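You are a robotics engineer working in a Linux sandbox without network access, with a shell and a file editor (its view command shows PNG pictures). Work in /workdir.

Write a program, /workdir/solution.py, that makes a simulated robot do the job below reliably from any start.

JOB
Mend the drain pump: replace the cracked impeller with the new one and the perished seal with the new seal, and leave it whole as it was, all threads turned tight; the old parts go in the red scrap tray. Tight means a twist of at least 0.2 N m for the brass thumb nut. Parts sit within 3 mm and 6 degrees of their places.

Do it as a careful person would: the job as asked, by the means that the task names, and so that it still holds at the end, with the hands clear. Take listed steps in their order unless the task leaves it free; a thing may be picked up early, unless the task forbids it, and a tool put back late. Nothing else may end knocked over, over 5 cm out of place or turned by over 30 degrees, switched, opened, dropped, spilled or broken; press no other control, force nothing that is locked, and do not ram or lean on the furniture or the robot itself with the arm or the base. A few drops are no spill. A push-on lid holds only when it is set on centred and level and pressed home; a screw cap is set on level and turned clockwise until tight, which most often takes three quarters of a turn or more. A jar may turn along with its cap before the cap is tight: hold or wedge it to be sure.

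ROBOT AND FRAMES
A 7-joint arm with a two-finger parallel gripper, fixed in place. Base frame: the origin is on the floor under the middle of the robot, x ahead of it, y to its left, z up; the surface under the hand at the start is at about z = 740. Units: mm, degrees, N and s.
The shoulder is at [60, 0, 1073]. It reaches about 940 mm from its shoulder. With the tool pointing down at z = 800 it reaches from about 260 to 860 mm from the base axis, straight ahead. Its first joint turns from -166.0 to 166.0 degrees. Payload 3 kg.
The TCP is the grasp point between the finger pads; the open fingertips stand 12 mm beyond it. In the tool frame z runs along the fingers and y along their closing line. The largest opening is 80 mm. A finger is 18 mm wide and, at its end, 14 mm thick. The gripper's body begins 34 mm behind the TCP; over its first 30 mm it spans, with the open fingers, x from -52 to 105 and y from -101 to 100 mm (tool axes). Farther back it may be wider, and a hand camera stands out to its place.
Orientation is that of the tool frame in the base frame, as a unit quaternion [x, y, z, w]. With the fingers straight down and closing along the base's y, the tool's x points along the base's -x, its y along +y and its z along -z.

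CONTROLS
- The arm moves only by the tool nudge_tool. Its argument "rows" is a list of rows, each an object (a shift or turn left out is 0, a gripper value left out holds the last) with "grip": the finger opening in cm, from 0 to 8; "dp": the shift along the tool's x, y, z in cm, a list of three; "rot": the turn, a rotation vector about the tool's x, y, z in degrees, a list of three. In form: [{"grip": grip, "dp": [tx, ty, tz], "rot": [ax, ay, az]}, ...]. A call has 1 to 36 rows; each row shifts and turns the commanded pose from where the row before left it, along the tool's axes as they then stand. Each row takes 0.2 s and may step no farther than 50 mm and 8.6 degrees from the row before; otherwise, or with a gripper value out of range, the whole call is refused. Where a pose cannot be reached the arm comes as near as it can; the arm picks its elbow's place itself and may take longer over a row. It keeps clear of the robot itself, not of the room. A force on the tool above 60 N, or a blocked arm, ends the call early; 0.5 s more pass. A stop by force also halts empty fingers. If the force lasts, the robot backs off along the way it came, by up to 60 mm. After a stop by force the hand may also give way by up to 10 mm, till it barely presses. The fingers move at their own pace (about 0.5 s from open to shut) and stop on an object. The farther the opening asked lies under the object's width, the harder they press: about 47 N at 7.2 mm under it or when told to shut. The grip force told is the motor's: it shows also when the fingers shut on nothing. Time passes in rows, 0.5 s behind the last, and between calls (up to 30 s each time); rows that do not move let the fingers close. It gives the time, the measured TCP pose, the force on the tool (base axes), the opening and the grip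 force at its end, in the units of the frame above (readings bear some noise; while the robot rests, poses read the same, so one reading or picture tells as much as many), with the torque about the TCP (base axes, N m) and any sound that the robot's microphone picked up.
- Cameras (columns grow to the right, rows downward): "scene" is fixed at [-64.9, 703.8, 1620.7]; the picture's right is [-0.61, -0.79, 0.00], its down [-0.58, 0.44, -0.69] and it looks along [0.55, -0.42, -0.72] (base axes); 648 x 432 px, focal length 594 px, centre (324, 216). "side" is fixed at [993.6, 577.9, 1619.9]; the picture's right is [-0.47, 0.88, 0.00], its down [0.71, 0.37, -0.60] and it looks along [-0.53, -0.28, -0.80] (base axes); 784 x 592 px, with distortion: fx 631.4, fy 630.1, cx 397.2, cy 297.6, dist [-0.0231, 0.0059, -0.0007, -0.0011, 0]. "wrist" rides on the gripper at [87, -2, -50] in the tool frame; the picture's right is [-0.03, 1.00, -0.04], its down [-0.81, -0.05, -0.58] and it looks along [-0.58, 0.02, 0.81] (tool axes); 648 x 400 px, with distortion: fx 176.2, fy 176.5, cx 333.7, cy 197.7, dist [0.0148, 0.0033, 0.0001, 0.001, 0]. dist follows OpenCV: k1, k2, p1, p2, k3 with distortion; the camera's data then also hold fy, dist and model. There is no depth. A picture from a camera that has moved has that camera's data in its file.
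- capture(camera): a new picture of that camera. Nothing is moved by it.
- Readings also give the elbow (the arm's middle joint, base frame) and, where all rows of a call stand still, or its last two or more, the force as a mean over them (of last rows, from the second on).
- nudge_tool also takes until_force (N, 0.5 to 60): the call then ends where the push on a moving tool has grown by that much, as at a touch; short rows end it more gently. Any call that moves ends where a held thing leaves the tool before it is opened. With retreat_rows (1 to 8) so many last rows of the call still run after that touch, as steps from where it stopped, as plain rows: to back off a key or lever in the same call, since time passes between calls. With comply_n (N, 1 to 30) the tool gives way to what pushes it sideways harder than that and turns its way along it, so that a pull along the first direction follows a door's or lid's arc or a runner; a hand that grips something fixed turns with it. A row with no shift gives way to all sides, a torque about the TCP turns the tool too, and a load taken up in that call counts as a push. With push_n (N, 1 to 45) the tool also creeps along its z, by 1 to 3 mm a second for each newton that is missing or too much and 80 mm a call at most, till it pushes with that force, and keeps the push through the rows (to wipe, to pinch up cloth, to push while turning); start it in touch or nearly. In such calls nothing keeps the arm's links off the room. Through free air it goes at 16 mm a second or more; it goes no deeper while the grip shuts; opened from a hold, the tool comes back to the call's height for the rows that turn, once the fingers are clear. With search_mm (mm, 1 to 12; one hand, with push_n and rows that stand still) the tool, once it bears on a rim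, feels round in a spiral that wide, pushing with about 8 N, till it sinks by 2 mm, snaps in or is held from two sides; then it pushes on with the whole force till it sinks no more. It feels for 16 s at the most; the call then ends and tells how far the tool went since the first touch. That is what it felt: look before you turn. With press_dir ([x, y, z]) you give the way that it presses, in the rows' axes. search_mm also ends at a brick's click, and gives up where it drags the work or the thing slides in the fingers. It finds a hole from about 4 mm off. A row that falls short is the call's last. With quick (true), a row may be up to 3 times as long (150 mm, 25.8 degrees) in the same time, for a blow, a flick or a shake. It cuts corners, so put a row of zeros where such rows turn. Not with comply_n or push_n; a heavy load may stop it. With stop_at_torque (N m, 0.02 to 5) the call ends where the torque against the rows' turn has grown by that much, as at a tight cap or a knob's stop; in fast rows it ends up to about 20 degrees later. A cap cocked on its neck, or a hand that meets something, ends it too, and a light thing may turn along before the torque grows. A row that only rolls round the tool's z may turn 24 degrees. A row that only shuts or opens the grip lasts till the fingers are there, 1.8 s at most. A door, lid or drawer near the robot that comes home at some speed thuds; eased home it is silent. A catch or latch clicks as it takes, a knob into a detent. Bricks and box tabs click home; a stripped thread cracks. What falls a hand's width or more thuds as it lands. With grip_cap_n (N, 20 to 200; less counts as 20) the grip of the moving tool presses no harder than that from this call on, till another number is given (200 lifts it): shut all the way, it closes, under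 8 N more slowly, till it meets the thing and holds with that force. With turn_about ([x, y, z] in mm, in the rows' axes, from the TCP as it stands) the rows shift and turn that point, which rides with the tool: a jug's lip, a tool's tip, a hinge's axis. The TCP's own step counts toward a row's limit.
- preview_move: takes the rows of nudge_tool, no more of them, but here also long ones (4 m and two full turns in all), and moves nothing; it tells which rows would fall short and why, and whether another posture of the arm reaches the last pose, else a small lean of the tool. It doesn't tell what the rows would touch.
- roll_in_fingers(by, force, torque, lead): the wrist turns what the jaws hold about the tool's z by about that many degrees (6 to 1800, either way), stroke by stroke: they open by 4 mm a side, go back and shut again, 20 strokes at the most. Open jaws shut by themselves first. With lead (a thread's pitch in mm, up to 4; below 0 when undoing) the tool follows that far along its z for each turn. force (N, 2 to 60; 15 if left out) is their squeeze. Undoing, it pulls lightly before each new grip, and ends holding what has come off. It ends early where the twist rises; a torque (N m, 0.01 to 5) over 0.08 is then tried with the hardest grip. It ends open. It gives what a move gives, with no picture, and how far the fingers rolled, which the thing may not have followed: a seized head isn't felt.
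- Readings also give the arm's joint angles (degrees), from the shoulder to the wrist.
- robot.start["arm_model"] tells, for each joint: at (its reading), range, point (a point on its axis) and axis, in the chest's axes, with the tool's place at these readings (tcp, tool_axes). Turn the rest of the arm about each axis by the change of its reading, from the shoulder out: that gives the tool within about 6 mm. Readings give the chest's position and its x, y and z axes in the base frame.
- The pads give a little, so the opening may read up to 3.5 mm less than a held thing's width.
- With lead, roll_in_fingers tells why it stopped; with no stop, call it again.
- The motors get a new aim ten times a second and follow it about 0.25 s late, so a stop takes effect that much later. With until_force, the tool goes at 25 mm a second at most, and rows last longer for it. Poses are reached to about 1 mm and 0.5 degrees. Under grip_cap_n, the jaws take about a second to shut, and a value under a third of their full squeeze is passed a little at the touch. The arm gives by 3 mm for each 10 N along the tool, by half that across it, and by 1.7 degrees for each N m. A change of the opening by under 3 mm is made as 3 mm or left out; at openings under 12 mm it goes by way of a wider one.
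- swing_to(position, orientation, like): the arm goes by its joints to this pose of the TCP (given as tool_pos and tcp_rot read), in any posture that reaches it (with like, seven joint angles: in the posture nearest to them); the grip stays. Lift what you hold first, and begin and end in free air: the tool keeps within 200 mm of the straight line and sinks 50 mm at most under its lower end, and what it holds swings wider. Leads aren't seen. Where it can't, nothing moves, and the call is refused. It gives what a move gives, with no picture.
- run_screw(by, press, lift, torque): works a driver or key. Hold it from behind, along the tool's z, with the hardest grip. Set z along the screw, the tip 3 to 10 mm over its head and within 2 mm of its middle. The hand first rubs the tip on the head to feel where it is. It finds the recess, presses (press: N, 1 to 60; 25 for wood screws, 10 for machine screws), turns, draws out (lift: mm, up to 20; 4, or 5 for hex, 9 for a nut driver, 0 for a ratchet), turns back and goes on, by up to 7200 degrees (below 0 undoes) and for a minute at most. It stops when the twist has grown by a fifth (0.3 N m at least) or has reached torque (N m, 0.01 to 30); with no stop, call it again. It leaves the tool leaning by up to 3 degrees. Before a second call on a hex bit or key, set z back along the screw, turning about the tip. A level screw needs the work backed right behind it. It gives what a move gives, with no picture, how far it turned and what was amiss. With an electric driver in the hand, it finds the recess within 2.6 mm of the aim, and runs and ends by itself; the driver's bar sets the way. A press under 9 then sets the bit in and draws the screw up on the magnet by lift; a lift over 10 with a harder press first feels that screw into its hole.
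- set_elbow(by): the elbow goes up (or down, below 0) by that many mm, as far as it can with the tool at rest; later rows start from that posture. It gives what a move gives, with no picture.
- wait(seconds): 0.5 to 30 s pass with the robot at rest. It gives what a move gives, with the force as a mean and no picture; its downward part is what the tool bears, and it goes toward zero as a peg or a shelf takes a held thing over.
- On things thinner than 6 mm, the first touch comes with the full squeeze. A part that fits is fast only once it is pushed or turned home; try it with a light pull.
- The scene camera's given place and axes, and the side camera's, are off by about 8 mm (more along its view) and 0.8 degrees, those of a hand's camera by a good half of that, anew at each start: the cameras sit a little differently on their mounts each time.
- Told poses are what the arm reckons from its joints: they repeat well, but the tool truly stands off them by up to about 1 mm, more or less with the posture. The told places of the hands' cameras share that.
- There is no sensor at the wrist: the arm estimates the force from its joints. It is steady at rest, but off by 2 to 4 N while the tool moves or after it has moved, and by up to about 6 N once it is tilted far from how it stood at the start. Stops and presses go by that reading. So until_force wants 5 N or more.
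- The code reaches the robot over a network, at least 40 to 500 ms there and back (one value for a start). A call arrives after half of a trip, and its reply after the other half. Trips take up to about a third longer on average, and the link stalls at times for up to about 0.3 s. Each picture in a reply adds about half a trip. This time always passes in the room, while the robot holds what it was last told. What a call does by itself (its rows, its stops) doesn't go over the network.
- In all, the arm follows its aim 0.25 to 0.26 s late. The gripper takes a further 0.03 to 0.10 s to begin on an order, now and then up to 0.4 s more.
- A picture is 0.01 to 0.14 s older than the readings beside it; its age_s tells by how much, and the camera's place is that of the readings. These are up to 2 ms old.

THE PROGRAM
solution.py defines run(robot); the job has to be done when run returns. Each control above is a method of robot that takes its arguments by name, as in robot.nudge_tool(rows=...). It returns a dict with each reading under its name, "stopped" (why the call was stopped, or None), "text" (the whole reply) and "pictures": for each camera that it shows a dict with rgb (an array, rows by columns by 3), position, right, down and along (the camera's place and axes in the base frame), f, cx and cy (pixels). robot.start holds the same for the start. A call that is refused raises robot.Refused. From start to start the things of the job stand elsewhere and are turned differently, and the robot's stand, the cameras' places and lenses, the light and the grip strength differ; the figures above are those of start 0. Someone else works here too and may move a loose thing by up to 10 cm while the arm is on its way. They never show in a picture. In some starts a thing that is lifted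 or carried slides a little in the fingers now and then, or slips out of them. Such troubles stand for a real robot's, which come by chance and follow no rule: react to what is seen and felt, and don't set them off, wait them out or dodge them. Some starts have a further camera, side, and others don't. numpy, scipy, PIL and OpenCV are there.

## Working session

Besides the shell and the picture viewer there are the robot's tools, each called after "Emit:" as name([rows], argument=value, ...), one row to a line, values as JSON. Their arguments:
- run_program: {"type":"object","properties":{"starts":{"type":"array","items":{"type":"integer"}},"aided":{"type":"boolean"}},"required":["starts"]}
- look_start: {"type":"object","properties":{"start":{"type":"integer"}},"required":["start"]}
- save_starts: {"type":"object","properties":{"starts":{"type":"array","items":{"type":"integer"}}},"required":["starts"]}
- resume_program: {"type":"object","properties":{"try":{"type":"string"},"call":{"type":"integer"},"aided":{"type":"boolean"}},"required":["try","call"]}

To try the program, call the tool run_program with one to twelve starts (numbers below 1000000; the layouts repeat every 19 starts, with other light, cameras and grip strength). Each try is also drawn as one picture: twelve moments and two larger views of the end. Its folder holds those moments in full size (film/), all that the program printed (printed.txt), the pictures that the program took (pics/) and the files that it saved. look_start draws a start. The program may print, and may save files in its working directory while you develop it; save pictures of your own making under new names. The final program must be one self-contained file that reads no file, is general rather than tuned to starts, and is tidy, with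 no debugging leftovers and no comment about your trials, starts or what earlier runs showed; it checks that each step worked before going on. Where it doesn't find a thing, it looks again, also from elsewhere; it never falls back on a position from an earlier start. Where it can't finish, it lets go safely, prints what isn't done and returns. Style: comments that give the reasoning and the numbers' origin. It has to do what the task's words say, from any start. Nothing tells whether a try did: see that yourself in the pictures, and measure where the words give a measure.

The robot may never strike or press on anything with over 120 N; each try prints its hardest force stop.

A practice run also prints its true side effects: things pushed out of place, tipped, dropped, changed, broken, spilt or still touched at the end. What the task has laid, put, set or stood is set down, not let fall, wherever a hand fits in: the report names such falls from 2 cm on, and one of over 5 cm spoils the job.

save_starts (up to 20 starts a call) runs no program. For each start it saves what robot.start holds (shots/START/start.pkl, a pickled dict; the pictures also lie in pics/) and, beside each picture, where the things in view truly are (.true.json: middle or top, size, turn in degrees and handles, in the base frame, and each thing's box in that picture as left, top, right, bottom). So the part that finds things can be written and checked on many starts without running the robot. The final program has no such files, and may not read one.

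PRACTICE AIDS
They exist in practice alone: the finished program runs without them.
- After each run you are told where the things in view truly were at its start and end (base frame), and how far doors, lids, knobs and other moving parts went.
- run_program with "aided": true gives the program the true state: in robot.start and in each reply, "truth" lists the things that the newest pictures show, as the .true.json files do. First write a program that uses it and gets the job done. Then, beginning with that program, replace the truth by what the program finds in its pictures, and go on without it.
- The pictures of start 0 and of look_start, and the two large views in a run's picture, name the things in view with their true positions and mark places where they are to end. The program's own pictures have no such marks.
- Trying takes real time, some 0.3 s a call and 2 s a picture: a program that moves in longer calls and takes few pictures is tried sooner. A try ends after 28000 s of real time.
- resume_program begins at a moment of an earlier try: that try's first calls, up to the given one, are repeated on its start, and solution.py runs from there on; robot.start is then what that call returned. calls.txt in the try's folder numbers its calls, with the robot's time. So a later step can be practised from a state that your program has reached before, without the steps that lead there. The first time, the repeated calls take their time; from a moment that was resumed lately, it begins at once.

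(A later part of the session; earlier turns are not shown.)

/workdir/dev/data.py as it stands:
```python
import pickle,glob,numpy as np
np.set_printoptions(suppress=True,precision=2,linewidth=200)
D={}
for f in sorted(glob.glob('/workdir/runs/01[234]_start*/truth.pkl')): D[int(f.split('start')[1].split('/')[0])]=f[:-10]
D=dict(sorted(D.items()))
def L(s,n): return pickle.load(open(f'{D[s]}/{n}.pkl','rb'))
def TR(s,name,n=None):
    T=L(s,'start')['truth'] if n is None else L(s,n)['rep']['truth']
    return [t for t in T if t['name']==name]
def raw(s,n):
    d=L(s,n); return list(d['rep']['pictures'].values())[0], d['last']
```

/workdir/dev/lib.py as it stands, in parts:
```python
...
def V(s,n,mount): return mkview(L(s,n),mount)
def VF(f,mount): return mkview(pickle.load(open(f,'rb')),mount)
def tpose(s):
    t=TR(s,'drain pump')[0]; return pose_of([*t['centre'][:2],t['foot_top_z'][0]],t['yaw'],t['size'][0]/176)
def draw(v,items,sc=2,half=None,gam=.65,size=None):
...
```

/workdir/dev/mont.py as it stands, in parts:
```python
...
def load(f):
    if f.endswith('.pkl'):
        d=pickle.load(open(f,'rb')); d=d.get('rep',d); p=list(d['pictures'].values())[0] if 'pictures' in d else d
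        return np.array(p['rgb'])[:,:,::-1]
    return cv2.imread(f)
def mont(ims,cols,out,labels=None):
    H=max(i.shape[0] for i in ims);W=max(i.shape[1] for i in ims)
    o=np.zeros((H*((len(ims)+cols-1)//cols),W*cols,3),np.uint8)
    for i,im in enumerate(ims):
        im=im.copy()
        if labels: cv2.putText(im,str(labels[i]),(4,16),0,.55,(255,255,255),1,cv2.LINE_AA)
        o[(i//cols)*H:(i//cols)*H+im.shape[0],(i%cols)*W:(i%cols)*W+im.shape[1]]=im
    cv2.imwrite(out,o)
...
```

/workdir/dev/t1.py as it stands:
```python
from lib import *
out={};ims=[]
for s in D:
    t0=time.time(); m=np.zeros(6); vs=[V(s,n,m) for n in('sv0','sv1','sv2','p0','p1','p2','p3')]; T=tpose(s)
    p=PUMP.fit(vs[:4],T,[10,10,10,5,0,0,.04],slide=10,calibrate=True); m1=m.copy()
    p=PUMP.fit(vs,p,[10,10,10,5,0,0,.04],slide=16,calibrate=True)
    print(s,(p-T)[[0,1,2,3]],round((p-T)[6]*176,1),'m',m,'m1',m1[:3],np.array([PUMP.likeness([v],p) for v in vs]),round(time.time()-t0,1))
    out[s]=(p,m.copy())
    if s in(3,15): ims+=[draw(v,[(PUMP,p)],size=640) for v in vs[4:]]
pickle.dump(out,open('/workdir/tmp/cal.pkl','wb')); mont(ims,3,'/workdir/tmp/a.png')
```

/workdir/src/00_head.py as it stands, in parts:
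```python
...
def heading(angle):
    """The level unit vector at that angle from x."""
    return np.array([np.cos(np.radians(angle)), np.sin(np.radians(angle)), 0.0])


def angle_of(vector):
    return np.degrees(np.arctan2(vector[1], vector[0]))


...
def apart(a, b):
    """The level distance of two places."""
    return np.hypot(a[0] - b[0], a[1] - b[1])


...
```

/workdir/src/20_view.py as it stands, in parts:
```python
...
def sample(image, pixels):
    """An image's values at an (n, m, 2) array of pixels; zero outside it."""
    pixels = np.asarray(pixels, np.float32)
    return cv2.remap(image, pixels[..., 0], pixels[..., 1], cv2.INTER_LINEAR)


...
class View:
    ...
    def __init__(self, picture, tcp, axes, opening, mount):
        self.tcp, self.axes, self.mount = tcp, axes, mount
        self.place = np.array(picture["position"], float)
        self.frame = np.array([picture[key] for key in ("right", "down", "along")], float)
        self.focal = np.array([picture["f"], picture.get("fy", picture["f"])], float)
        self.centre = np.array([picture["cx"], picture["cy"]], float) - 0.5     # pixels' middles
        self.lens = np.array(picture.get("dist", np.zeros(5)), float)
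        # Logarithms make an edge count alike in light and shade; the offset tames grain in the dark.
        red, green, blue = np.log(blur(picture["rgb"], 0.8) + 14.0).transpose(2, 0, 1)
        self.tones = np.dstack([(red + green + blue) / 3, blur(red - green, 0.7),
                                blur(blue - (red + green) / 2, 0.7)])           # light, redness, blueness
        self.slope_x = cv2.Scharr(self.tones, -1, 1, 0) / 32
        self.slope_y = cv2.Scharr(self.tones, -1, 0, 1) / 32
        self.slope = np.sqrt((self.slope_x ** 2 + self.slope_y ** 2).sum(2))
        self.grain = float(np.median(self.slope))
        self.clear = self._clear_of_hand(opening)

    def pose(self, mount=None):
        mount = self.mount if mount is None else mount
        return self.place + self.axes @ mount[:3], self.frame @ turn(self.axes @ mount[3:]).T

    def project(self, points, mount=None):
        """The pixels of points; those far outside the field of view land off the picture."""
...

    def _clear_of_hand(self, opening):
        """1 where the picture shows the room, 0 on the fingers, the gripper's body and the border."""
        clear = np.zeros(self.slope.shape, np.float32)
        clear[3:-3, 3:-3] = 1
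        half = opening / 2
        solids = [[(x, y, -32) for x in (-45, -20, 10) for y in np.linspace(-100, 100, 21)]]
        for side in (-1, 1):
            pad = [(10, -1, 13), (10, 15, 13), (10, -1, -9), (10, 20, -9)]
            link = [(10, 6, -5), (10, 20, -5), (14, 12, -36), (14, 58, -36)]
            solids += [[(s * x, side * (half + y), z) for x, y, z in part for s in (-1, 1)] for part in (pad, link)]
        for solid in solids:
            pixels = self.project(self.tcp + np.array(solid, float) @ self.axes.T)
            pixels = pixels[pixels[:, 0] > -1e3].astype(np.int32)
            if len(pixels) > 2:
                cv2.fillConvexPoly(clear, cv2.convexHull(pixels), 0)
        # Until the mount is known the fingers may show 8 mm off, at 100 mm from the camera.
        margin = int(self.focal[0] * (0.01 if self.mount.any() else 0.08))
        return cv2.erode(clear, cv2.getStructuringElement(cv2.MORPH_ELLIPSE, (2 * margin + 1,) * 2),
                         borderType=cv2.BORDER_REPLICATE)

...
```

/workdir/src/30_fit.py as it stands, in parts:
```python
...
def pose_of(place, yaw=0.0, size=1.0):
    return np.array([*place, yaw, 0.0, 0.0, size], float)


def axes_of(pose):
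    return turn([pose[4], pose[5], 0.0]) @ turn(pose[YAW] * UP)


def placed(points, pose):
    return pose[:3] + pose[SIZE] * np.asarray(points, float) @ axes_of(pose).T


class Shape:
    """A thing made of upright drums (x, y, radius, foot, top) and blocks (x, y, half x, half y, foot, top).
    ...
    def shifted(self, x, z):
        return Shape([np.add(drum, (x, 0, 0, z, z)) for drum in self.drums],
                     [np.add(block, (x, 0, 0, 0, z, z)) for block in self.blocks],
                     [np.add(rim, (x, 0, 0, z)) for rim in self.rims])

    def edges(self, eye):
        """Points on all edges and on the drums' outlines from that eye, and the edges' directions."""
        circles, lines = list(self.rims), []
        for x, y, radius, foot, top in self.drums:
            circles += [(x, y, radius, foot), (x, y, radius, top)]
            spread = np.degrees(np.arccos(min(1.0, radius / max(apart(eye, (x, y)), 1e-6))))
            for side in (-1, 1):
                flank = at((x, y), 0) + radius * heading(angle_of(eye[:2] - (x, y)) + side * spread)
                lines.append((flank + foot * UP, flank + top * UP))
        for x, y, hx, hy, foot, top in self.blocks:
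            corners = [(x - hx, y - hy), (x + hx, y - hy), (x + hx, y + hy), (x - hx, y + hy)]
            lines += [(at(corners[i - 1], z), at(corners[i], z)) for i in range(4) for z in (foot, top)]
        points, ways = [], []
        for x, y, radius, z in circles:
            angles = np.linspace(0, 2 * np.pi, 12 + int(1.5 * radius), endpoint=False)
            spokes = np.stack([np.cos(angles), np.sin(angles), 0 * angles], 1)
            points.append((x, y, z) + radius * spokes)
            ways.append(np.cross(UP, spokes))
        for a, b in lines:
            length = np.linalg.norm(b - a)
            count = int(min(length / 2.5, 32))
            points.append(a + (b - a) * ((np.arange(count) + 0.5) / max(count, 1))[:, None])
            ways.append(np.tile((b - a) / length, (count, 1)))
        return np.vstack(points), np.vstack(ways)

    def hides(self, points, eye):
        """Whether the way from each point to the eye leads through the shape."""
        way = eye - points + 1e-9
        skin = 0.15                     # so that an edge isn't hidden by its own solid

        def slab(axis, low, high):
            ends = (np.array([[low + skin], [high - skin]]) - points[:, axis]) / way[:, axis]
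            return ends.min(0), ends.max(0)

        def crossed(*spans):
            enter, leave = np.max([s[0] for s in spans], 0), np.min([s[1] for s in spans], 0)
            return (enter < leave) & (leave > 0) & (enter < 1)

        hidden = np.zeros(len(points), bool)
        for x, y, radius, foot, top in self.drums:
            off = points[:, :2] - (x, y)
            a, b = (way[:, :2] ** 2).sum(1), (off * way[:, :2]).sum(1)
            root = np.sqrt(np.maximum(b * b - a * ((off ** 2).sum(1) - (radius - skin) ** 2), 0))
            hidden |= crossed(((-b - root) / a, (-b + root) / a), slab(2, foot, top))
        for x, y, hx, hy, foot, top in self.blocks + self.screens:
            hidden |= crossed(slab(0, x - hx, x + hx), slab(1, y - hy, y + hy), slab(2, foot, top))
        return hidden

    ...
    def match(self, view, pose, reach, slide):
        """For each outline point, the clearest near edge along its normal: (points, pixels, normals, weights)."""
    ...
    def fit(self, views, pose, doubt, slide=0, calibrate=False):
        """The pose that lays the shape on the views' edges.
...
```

View /workdir/tmp/a.png

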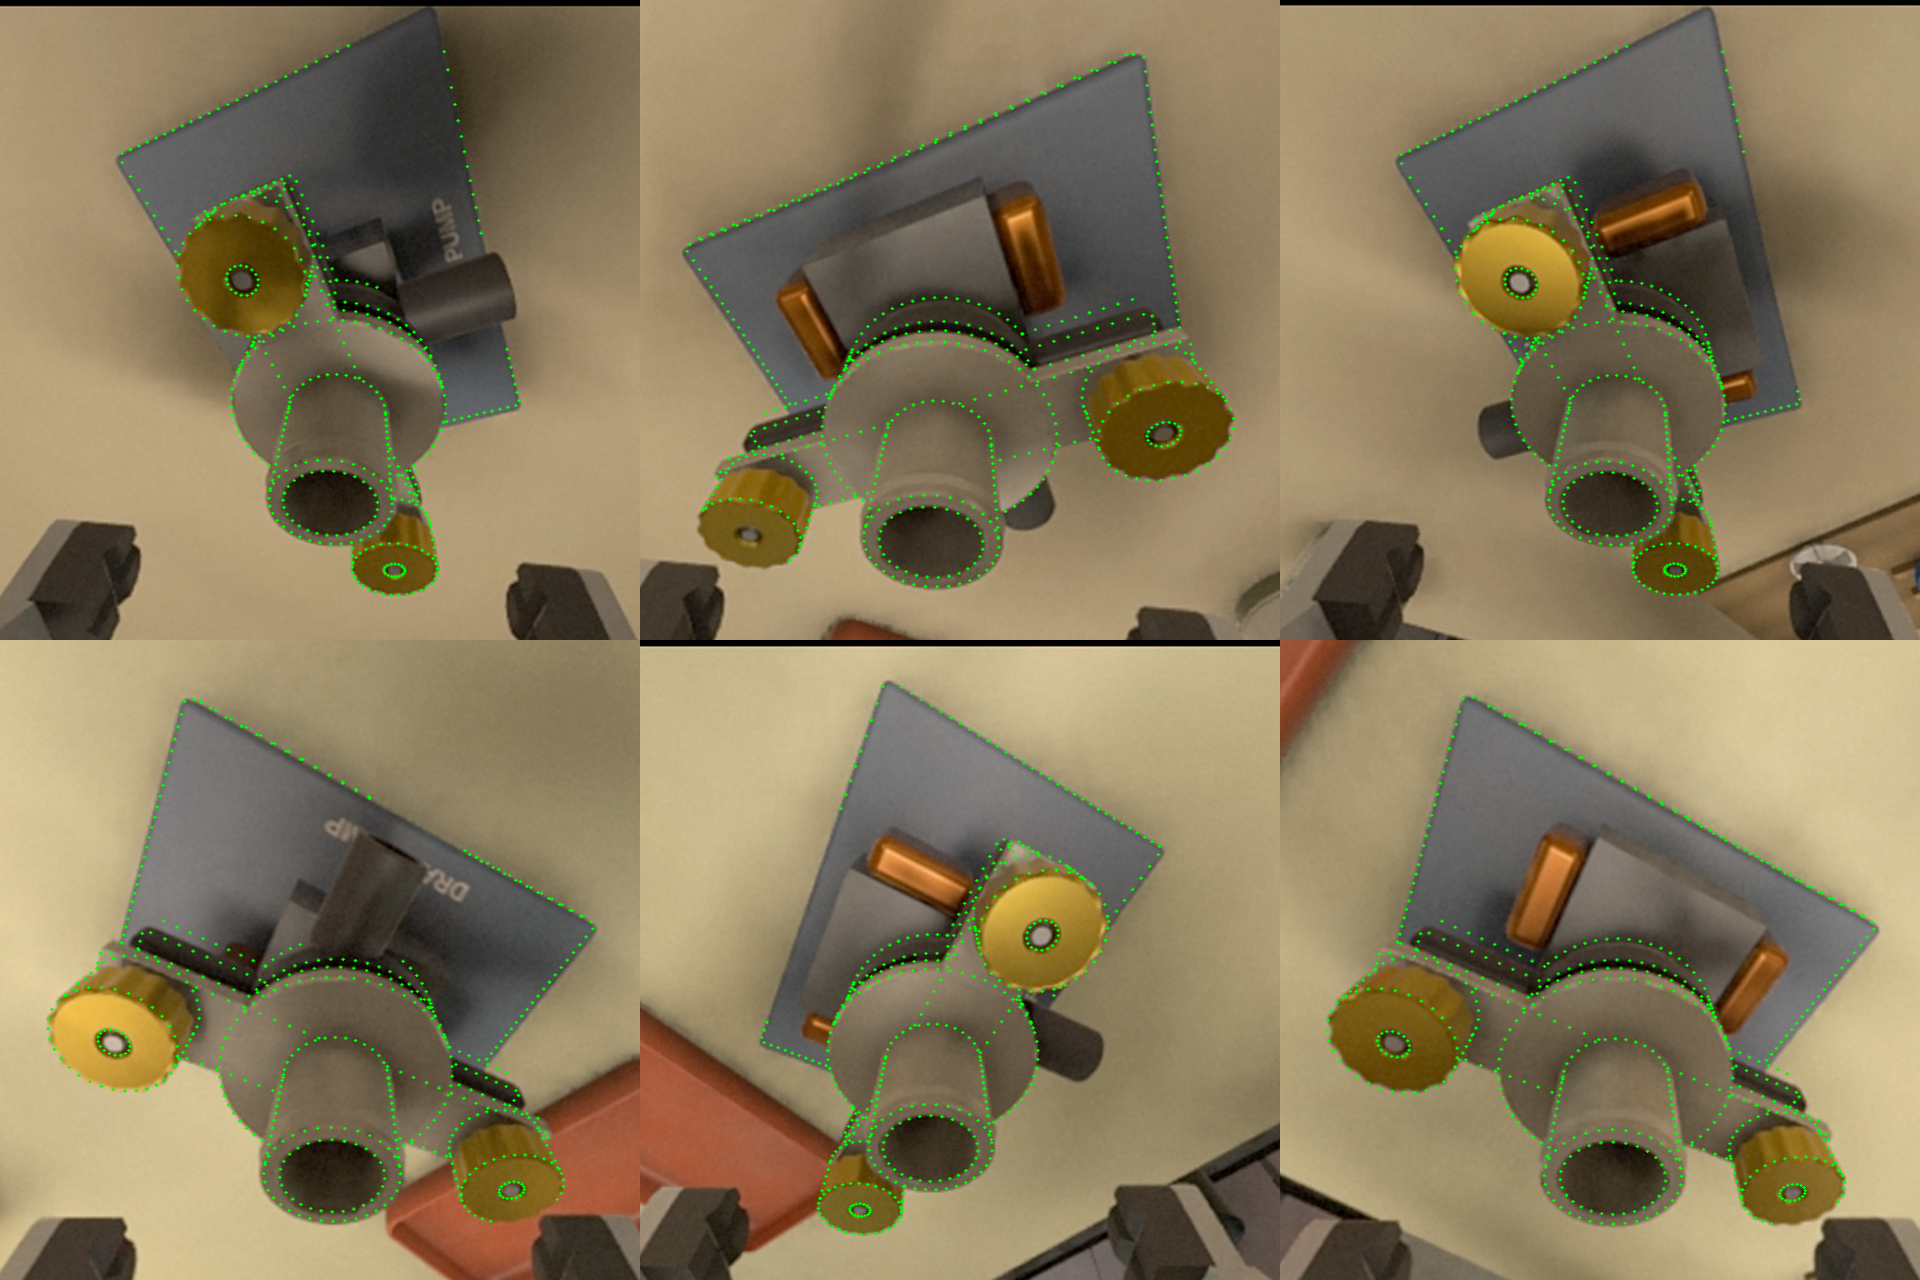

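```bash
cd /workdir && python3 - <<'EOF'
s=open('src/30_fit.py').read()
a=s.index('    def edges(self, eye):'); b=s.index('    def hides(')
s=s[:a]+'''    def edges(self, eye):
        """Points on all edges and on the drums' outlines from that eye, and the edges' directions."""
        points, ways, inward = [], [], []

        def circle(x, y, radius, z, into=0):
            angles = np.linspace(0, 2 * np.pi, 12 + int(1.5 * radius), endpoint=False)
            spokes = np.stack([np.cos(angles), np.sin(angles), 0 * angles], 1)
            points.append((x, y, z) + radius * spokes)
            ways.append(np.cross(UP, spokes))
            inward.extend([into] * len(angles))

        def line(a, b, into=0):
            length = np.linalg.norm(b - a)
            count = int(min(length / 2.5, 48))
            points.append(a + (b - a) * ((np.arange(count) + 0.5) / max(count, 1))[:, None])
            ways.append(np.tile((b - a) / length, (count, 1)))
            inward.extend([into] * count)

        for rim in self.rims:
            circle(*rim)
        for x, y, radius, foot, top in self.drums:
            circle(x, y, radius, foot, 1)
            circle(x, y, radius, top, -1)
            spread = np.degrees(np.arccos(min(1.0, radius / max(apart(eye, (x, y)), 1e-6))))
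            for side in (-1, 1):
                flank = at((x, y), 0) + radius * heading(angle_of(eye[:2] - (x, y)) + side * spread)
                line(flank + foot * UP, flank + top * UP)
        for x, y, hx, hy, foot, top in self.blocks:
            corners = [(x - hx, y - hy), (x + hx, y - hy), (x + hx, y + hy), (x - hx, y + hy)]
            for i in range(4):
                line(at(corners[i - 1], foot), at(corners[i], foot), 1)
                line(at(corners[i - 1], top), at(corners[i], top), -1)
        points, ways = np.vstack(points), np.vstack(ways)
        # Where two solids run into each other flush, there is no edge.
        probes = points + 0.3 * np.outer(inward, UP)
        real = ~self.hides(probes, probes + 0.01)
        return points[real], ways[real]

'''+s[b:]
open('src/30_fit.py','w').write(s)
s=open('src/20_view.py').read()
s=s.replace("        self.clear = self._clear_of_hand(opening)\n","        self.clear = self.clear_of_hand()\n").replace("self.tcp, self.axes, self.mount = tcp, axes, mount","self.tcp, self.axes, self.opening, self.mount = tcp, axes, opening, mount").replace("def _clear_of_hand(self, opening):","def clear_of_hand(self):").replace("half = opening / 2","half = self.opening / 2")
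open('src/20_view.py','w').write(s)
EOF
cat > dev/dims.py <<'EOF'
from lib import *
def solve(P0,groups,rounds=(3,2,2,1.5,1,1,1),sig=2.):
    """groups: dict(views, build(P)->shape, pose, doubt, mount(shared by id), cal)"""
    names=list(P0); P=dict(P0); nd=len(names)
    mids=[]; 
    for g in groups:
        if id(g['views'][0].mount) not in mids: mids.append(id(g['views'][0].mount))
        g['prior']=g.get('prior',g['pose'].copy())
    N=nd+7*len(groups)+6*len(mids)
    for reach in rounds:
        H=np.zeros((N,N)); b=np.zeros(N); E=[]
        for i,k in enumerate(names): H[i,i]+=1/sig**2; b[i]+=(P[k]-P0[k])/sig**2
        done=set()
        for gi,g in enumerate(groups):
            sh=g['build'](P); m=g['views'][0].mount; o=nd+7*gi; om=nd+7*len(groups)+6*mids.index(id(m))
            d=np.maximum(g['doubt'],1e-5); H[range(o,o+7),range(o,o+7)]+=1/d**2; b[o:o+7]+=(g['pose']-g['prior'])/d**2
            if om not in done:
                done.add(om); d=np.array([4]*3+[.45]*3) if g.get('cal',1) else np.full(6,1e-4); H[range(om,om+6),range(om,om+6)]+=1/d**2
                if g.get('cal',1): b[om:om+6]+=m/d**2
            shs=[g['build']({**P,k:P[k]+1e-5}) for k in names]
            for v in g['views']:
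                M=sh.match(v,g['pose'],reach,0)
                if not M: continue
                pts,px,nr,w=M; pose=g['pose']; eye=(v.pose()[0]-pose[:3])@axes_of(pose)/pose[6]
                A=sh.edges(eye)[0]; idx=np.argmin(((pts[:,None]-A[None])**2).sum(2),1)
                f=lambda p,pose,m:((v.project(placed(p,pose),m)-px)*nr).sum(1)
                e=f(pts,pose,m); J=np.zeros((len(e),nd+13))
                for i,s2 in enumerate(shs):
                    B=s2.edges(eye)[0]
                    if len(B)==len(A): J[:,i]=(f(B[idx],pose,m)-e)/1e-5
                for i in range(7): J[:,nd+i]=(f(pts,pose+1e-5*np.eye(7)[i],m)-e)/1e-5
                for i in range(6): J[:,nd+7+i]=(f(pts,pose,m+1e-5*np.eye(6)[i])-e)/1e-5
                W=w**2/(1+(e/(.4*reach))**2)*(np.abs(J).max(1)<1e4); I=np.r_[0:nd,o:o+7,om:om+6]
                H[np.ix_(I,I)]+=J.T@(J*W[:,None]); b[I]+=J.T@(W*e); E.append([(W*e*e).sum(),W.sum()])
        x=-np.linalg.solve(H,b); done=set()
        for i,k in enumerate(names): P[k]+=x[i]
        for gi,g in enumerate(groups):
            g['pose']=g['pose']+x[nd+7*gi:nd+7*gi+7]; m=g['views'][0].mount
            if id(m) not in done: done.add(id(m)); om=nd+7*len(groups)+6*mids.index(id(m)); m+=x[om:om+6]
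        E=np.sum(E,0)
    sd=np.sqrt(np.diag(np.linalg.inv(H)))
    print('rms',np.sqrt(E[0]/E[1]),E[1],{k:(round(float(P[k]),2),round(float(sd[i]),2)) for i,k in enumerate(names)})
    return P
EOF
cat > dev/t2.py <<'EOF'
from dims import *
cal=pickle.load(open('/workdir/tmp/cal.pkl','rb'))
P0=dict(stud=53.81,nr=13.71,nh=16.71,nb=3.41,cr=32.31,ct=6.01,sr=14.51,br=15.51,b0=31.01,b1=35.01,ch=39.01,ex=66.51,ey=11.01,bore=11.31,cz=85.01,hr=31.51,h0=68.01,h1=78.01,by=63.51,bh=8.01,ax=64.01,ay=10.01,a0=70.01,a1=77.01,pr=6.01,p1=84.01,tr=3.01,t1=107.01)
nut=lambda P:Shape(drums=[(0,0,P['nr'],0,P['nh'])],rims=[(0,0,P['nb'],P['nh'])])
cover=lambda P:Shape(drums=[(0,0,P['cr'],0,P['ct']),(0,0,P['sr'],P['ct'],P['ch']),(0,0,P['br'],P['b0'],P['b1'])],blocks=[(0,0,P['ex'],P['ey'],0,P['ct'])],rims=[(0,0,P['bore'],P['ch'])])
body=lambda P:Shape(drums=[(0,0,P['hr'],P['h0'],P['h1'])],blocks=[(0,0,88,P['by'],0,P['bh']),(0,0,P['ax'],P['ay'],P['a0'],P['a1'])],screens=[(0,0,35,30,8,45)])
post=lambda P:Shape(drums=[(0,0,P['pr'],P['a1'],P['p1']),(0,0,P['tr'],P['p1'],P['t1'])])
pump=lambda P:body(P)+cover(P).shifted(0,P['cz'])+nut(P).shifted(-P['stud'],P['cz']+P['ct'])+nut(P).shifted(P['stud'],P['cz']+P['ct'])
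opened=lambda P:body(P)+post(P).shifted(-P['stud'],0)+post(P).shifted(P['stud'],0)
G=[]
for s in D:
    p,m=cal[s]; m=m.copy(); G.append(dict(views=[V(s,n,m) for n in('sv1','p0','p1','p2','p3')],build=pump,pose=p,prior=tpose(s),doubt=np.array([2,2,.3,1,0,0,.001])))
m=G[0]['views'][0].mount
v1=[VF(f'/workdir/runs/005_start0/o{i}.pkl',m) for i in range(4)]; v2=[VF(f'/workdir/runs/007_start0/{n}.pkl',m) for n in('v6','v6b','v7','v8')]
for vs in(v1,v2):
    p=opened(P0).fit(vs,tpose(0),[3,3,.1,2,0,0,0],slide=4); G.append(dict(views=vs,build=opened,pose=p,doubt=np.array([2,2,.1,1,0,0,.0005])))
P=solve(P0,G)
pickle.dump({s:(g['pose'],g['views'][0].mount) for s,g in zip(D,G)},open('/workdir/tmp/cal2.pkl','wb'))
print(G[0]['pose'],G[-2]['pose'],G[-1]['pose'])
mont([draw(v,[(opened(P),g['pose'])],size=640) for g in G[-2:] for v in g['views'][1:]],3,'/workdir/tmp/a.png')
EOF
time python3 dev/t2.py
```

```text
rms 0.38321371215454386 18550.027158379307 {'stud': (53.91, 0.02), 'nr': (13.33, 0.02), 'nh': (16.52, 0.05), 'nb': (3.0, 0.03), 'cr': (32.34, 0.03), 'ct': (4.95, 0.09), 'sr': (15.47, 0.02), 'br': (15.95, 0.04), 'b0': (33.25, 0.14), 'b1': (36.4, 0.12), 'ch': (38.41, 0.07), 'ex': (66.63, 0.04), 'ey': (11.83, 0.03), 'bore': (11.27, 0.02), 'cz': (83.99, 0.13), 'hr': (31.39, 0.04), 'h0': (65.98, 0.24), 'h1': (76.55, 0.14), 'by': (63.52, 0.02), 'bh': (9.72, 0.12), 'ax': (63.73, 0.09), 'ay': (9.93, 0.05), 'a0': (66.9, 0.15), 'a1': (76.31, 0.15), 'pr': (6.6, 0.08), 'p1': (83.72, 0.15), 'tr': (2.85, 0.05), 't1': (104.99, 0.2)}
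[443.05 398.94 739.96 -71.63   0.     0.     1.  ] [442.85 399.34 740.17 -71.58  -0.     0.     1.  ] [442.29 399.02 740.08 -72.97  -0.     0.     1.  ]
real	1m11.331s
user	2m3.922s
sys	0m1.371s
```

View /workdir/tmp/a.png

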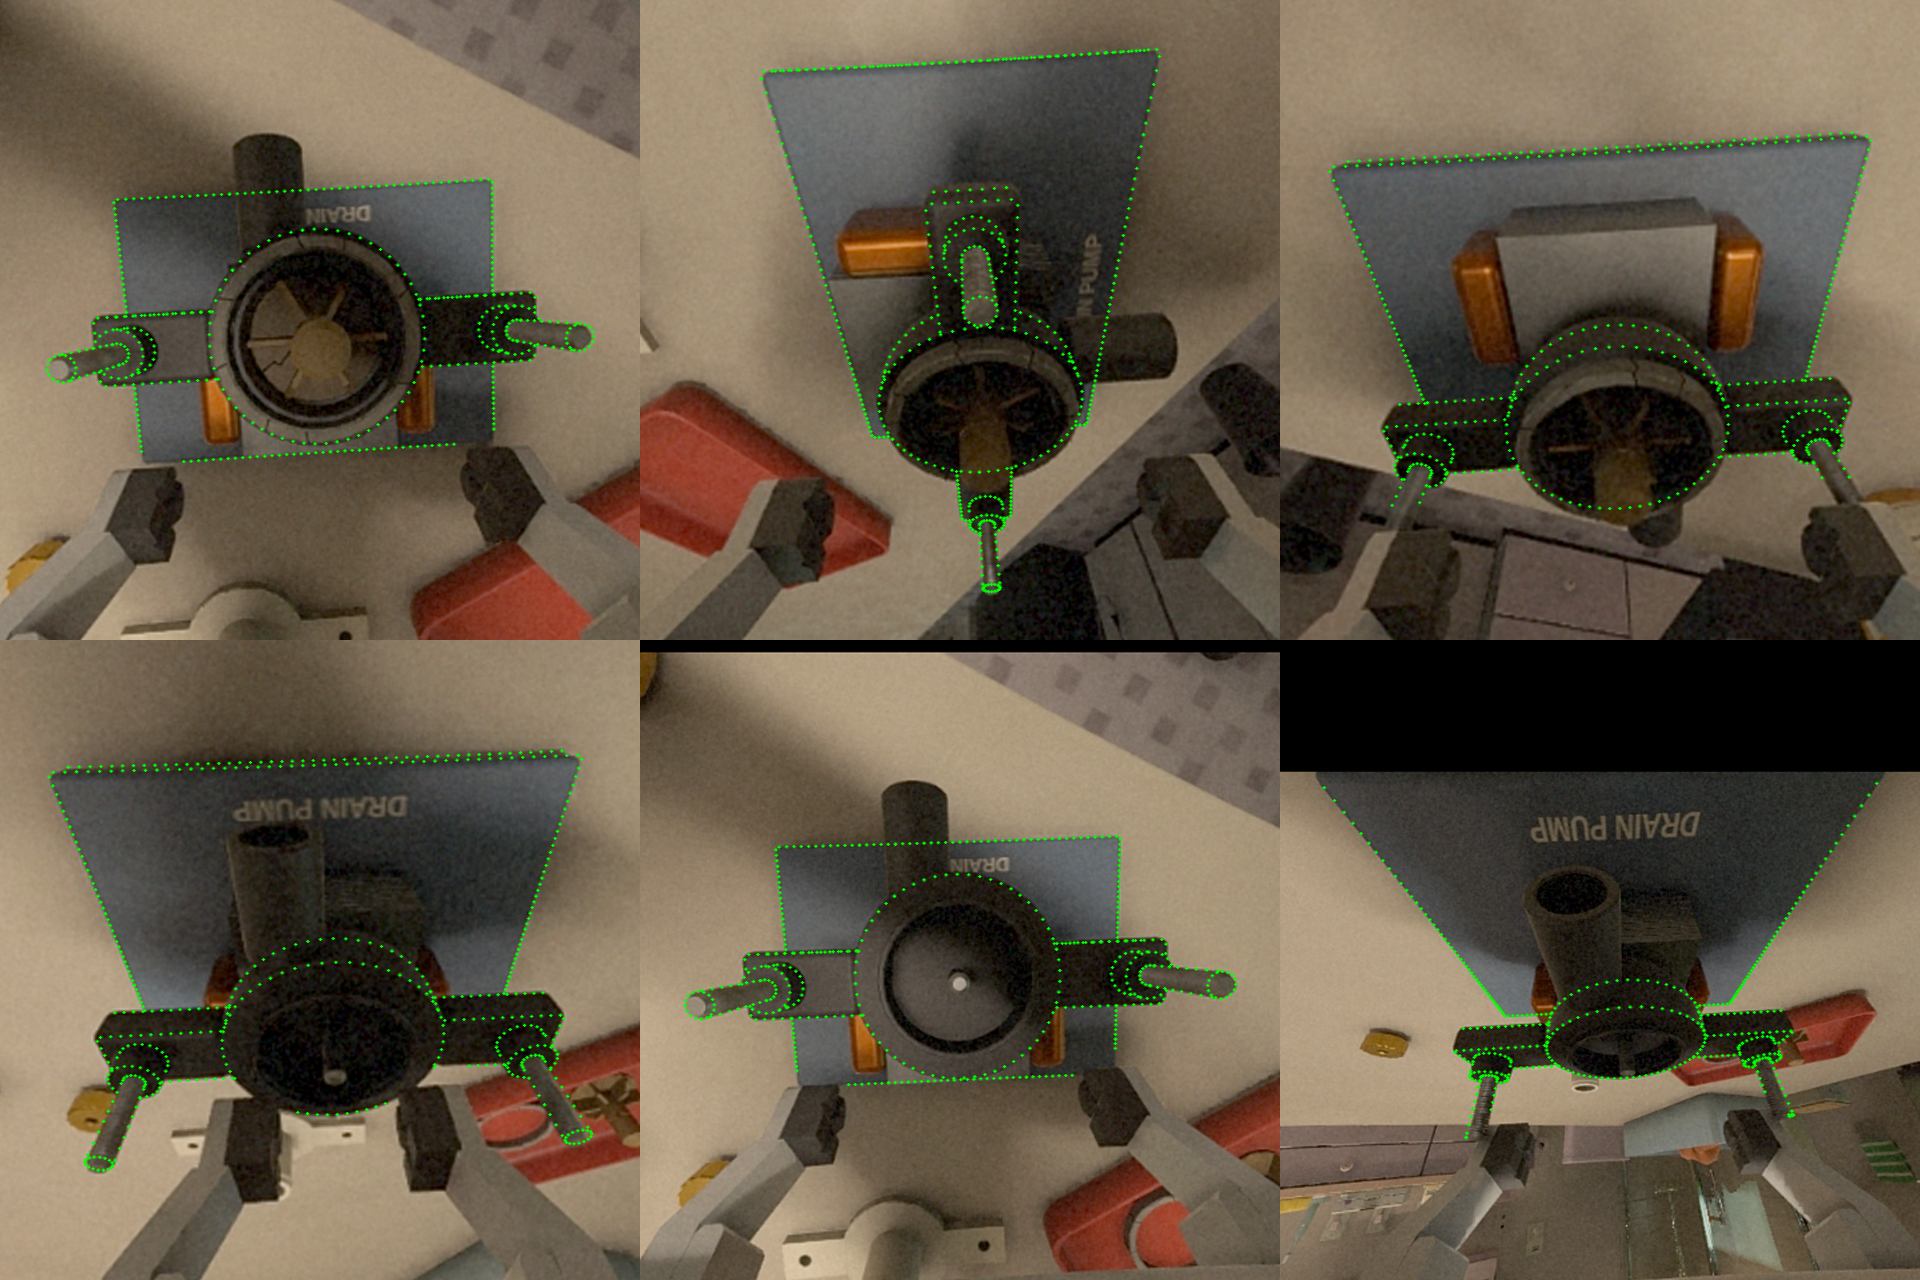

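```bash
cd /workdir
cat > src/35_parts.py <<'EOF'


STUD = 55.0
NUT = Shape(drums=[(0, 0, 13.6, 0, 16.8)], rims=[(0, 0, 3.1, 16.8)])
COVER = Shape(drums=[(0, 0, 33, 0.6, 5.8), (0, 0, 15.8, 5.8, 40), (0, 0, 16.3, 34.6, 37.8)], blocks=[(0, 0, 68, 12, 0.6, 5.8)],
              rims=[(0, 0, 11.5, 40), (-STUD, 0, 3.6, 5.8), (STUD, 0, 3.6, 5.8)])
POST = Shape(drums=[(0, 0, 6.7, 80, 87), (0, 0, 2.9, 87, 109.2)])
BODY = Shape(drums=[(0, 0, 32, 69.5, 80)], blocks=[(0, 0, 90, 65, 2, 12), (0, 0, 65, 10.1, 70.3, 80)],
             screens=[(0, 0, 35, 30, 12, 48)]) + POST.shifted(-STUD, 0) + POST.shifted(STUD, 0)
PUMP = BODY + COVER.shifted(0, 87) + NUT.shifted(-STUD, 93) + NUT.shifted(STUD, 93)
EOF
sed -i "s#t\['size'\]\[0\]/176#t['size'][0]/180#" dev/lib.py
sed -i "s#slide=16,calibrate=True)#slide=16,calibrate=True)\n    for v in vs: v.clear=v.clear_of_hand()\n    p=PUMP.fit(vs,p,[10,10,10,5,0,0,.04],calibrate=True)#; s#,'m1',m1\[:3\],np.array(\[PUMP.likeness(\[v\],p) for v in vs\])#,round(PUMP.likeness(vs,p),2)#" dev/t1.py; python3 dev/t1.py | cut -c1-100
cat > dev/t3.py <<'EOF'
from lib import *
cal=pickle.load(open('/workdir/tmp/cal.pkl','rb')); ims=[]
for s in D:
    p,m=cal[s]; o=[]
    for n in ('sv1','s1'):
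        v=V(s,n,m); c=np.array(TR(s,'new seal')[0]['centre']); ring=np.array([c+26.7*p[6]*heading(a) for a in range(0,360,10)])
        o.append(np.median(sample(v.tones,v.project(ring)[:,None])[:,0],0))
    v=V(s,'sv1',m); t=np.array(TR(s,'pump scrap')[0]['top']); o.append(sample(v.tones,v.project(t[None])[:,None])[0,0])
    o.append(np.median(sample(v.tones,v.project(placed([[x,y,12] for x in(-80,80) for y in(-55,55)],p))[:,None])[:,0],0)); o.append(np.median(v.tones[100:250,200:450].reshape(-1,3),0))
    print(s,'ring',o[0][1:],o[1],'tray',o[2][1:],'base',o[3][1:],'table',o[4],round(v.grain,4))
    if s in (0,3,4,7,12,13,15,17):
      for n in ('sv1','i0','i1'):
        v=V(s,n,m); t=[t for t in v.truth if t['name']=='new impeller'] or TR(s,'new impeller'); c=np.array(t[0]['centre'])
        ims.append(draw(v,[(Shape(rims=[(0,0,28,-17),(0,0,10,22)]),pose_of(c))],size=320))
mont(ims,6,'/workdir/tmp/a.png')
EOF
python3 dev/t3.py
```

```text
0 [-0.93 -0.08 -0.84  0.45] -0.4 m [-1.13 -0.91  4.99  0.05  0.05  0.17] 0.41 2.2
1 [ 0.76 -0.59 -1.45 -0.08] 0.1 m [-4.55 -2.86  5.05 -0.48 -0.13 -0.06] 0.42 2.1
2 [-0.57  0.65 -0.65  0.28] -0.4 m [-7.78 -6.9   8.7  -0.32 -0.35  0.24] 0.37 2.1
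3 [-0.18 -0.12  0.45 -0.14] -1.8 m [-4.48  2.09  3.47  0.2  -0.24 -0.36] 0.41 2.0
4 [ 0.19 -1.64  0.52 -0.17] -0.8 m [-1.84 -2.57  3.04 -0.22  0.37  0.49] 0.41 2.2
5 [-0.3  -1.14  0.5   0.44] -1.4 m [ 4.6   2.76  0.82 -0.04  0.27  0.09] 0.4 2.1
6 [ 0.39  0.26  0.47 -0.18] -0.1 m [ 4.8   0.81 -5.9   0.31 -0.27  0.18] 0.43 2.1
7 [ 0.09 -0.76 -1.76  0.17] -0.5 m [-2.73 -0.11 -3.95 -0.12 -0.24 -0.24] 0.38 2.0
8 [ 0.53 -1.74  2.22  0.39] -0.7 m [-5.38  0.91 -5.31  0.03 -0.3  -0.05] 0.42 2.1
9 [ 0.56 -0.65 -0.23  0.07] 0.0 m [ 1.51  0.02  2.72 -0.52 -0.17 -0.29] 0.42 2.2
10 [-0.57  0.3  -0.78 -0.08] -0.1 m [ 3.85 -2.38  1.94  0.02 -0.05 -0.16] 0.42 2.1
11 [ 0.14 -0.66 -1.15  0.44] 0.4 m [ 2.   -6.58 -5.12 -0.37  0.22  0.2 ] 0.42 2.1
12 [-0.07  0.21  0.31 -0.42] -0.2 m [-2.68  1.94 -1.11  0.37 -0.09  0.13] 0.41 2.1
13 [ 0.38  0.26 -0.46 -0.08] -0.1 m [-0.38 -3.59 -2.39  0.27 -0.15 -0.37] 0.4 2.1
14 [ 1.09 -0.44  1.82  0.14] -1.2 m [-7.05 -5.72  5.12  0.21  0.24 -0.36] 0.4 2.0
15 [ 0.2  -0.77  0.75 -0.06] 0.2 m [-10.58  -0.4   -1.83  -0.01  -0.26   0.38] 0.41 2.1
16 [ 0.06  0.47 -0.43  0.17] 0.2 m [-2.49 -2.16  6.49  0.52  0.38  0.2 ] 0.42 2.1
17 [ 0.58 -0.43 -0.97  0.4 ] -0.1 m [ 0.85 -2.39 -5.74  0.19  0.48  0.14] 0.41 2.0
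18 [ 0.13 -0.75  1.18 -0.36] -1.2 m [ 2.06 -1.96 -2.03 -0.05 -0.15  0.21] 0.43 2.0
0 ring [-0.03  0.17] [ 3.53 -0.24  0.41] tray [ 1.02 -0.88] base [-0.01 -0.  ] table [ 4.55  0.18 -0.36] 0.0182
1 ring [-0.06  0.19] [ 3.73 -0.3   0.47] tray [ 0.9  -0.62] base [-0.01 -0.02] table [ 4.86  0.13 -0.38] 0.0119
2 ring [0.16 0.01] [ 3.61 -0.13  0.37] tray [ 0.88 -0.9 ] base [ 0.16 -0.21] table [ 4.82  0.15 -0.33] 0.0128
3 ring [-0.09  0.21] [ 3.57 -0.3   0.44] tray [ 0.92 -0.9 ] base [ 0.01 -0.01] table [ 4.74  0.18 -0.44] 0.0073
4 ring [0.  0.1] [ 3.73 -0.22  0.47] tray [ 0.94 -1.09] base [-0.01  0.04] table [ 4.67  0.11 -0.53] 0.011
5 ring [0.01 0.16] [ 3.64 -0.24  0.47] tray [ 0.8  -0.83] base [-0.    0.07] table [ 4.78  0.2  -0.2 ] 0.0076
6 ring [0.03 0.19] [ 4.09 -0.09  0.29] tray [ 1.06 -0.56] base [0.   0.05] table [ 4.78  0.26 -0.24] 0.0067
7 ring [ 0.09 -0.  ] [ 3.91 -0.22  0.38] tray [ 0.93 -0.85] base [-0.02 -0.02] table [ 4.84  0.1  -0.48] 0.0091
8 ring [ 0.09 -0.01] [ 3.46 -0.09  0.32] tray [ 0.84 -0.69] base [0.   0.04] table [ 4.87  0.16 -0.15] 0.0091
9 ring [-0.01  0.18] [ 3.73 -0.25  0.46] tray [ 0.93 -0.73] base [-0.01  0.05] table [ 4.9   0.25 -0.25] 0.006
10 ring [0.06 0.02] [ 3.64 -0.22  0.38] tray [ 1.05 -0.68] base [ 0.02 -0.02] table [ 4.71  0.2  -0.41] 0.0076
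11 ring [-0.05  0.26] [ 3.51 -0.26  0.45] tray [ 0.87 -0.39] base [-0.01  0.08] table [ 4.81  0.12 -0.22] 0.0102
12 ring [-0.04  0.23] [ 3.34 -0.22  0.4 ] tray [ 0.84 -0.59] base [0.01 0.03] table [ 4.84  0.16 -0.32] 0.0052
13 ring [-0.03  0.23] [ 3.73 -0.27  0.5 ] tray [ 0.96 -0.9 ] base [0.03 0.01] table [ 4.91  0.16 -0.27] 0.0073
14 ring [ 0.12 -0.03] [ 3.42 -0.15  0.3 ] tray [ 0.92 -0.68] base [ 0.05 -0.07] table [ 5.02  0.22 -0.35] 0.0053
15 ring [-0.03  0.2 ] [ 3.65 -0.21  0.39] tray [ 0.84 -0.91] base [0.01 0.  ] table [ 4.85  0.13 -0.44] 0.0079
16 ring [-0.08  0.25] [ 3.54 -0.28  0.46] tray [ 0.88 -0.77] base [0.02 0.02] table [ 4.85  0.12 -0.32] 0.0128
17 ring [0.   0.15] [ 3.92 -0.28  0.45] tray [ 0.92 -0.71] base [-0.02  0.05] table [ 4.56  0.24 -0.28] 0.0064
18 ring [ 0.07 -0.1 ] [ 3.8  -0.28  0.36] tray [ 0.91 -0.63] base [-0.02 -0.06] table [ 4.98  0.14 -0.59] 0.0086
```

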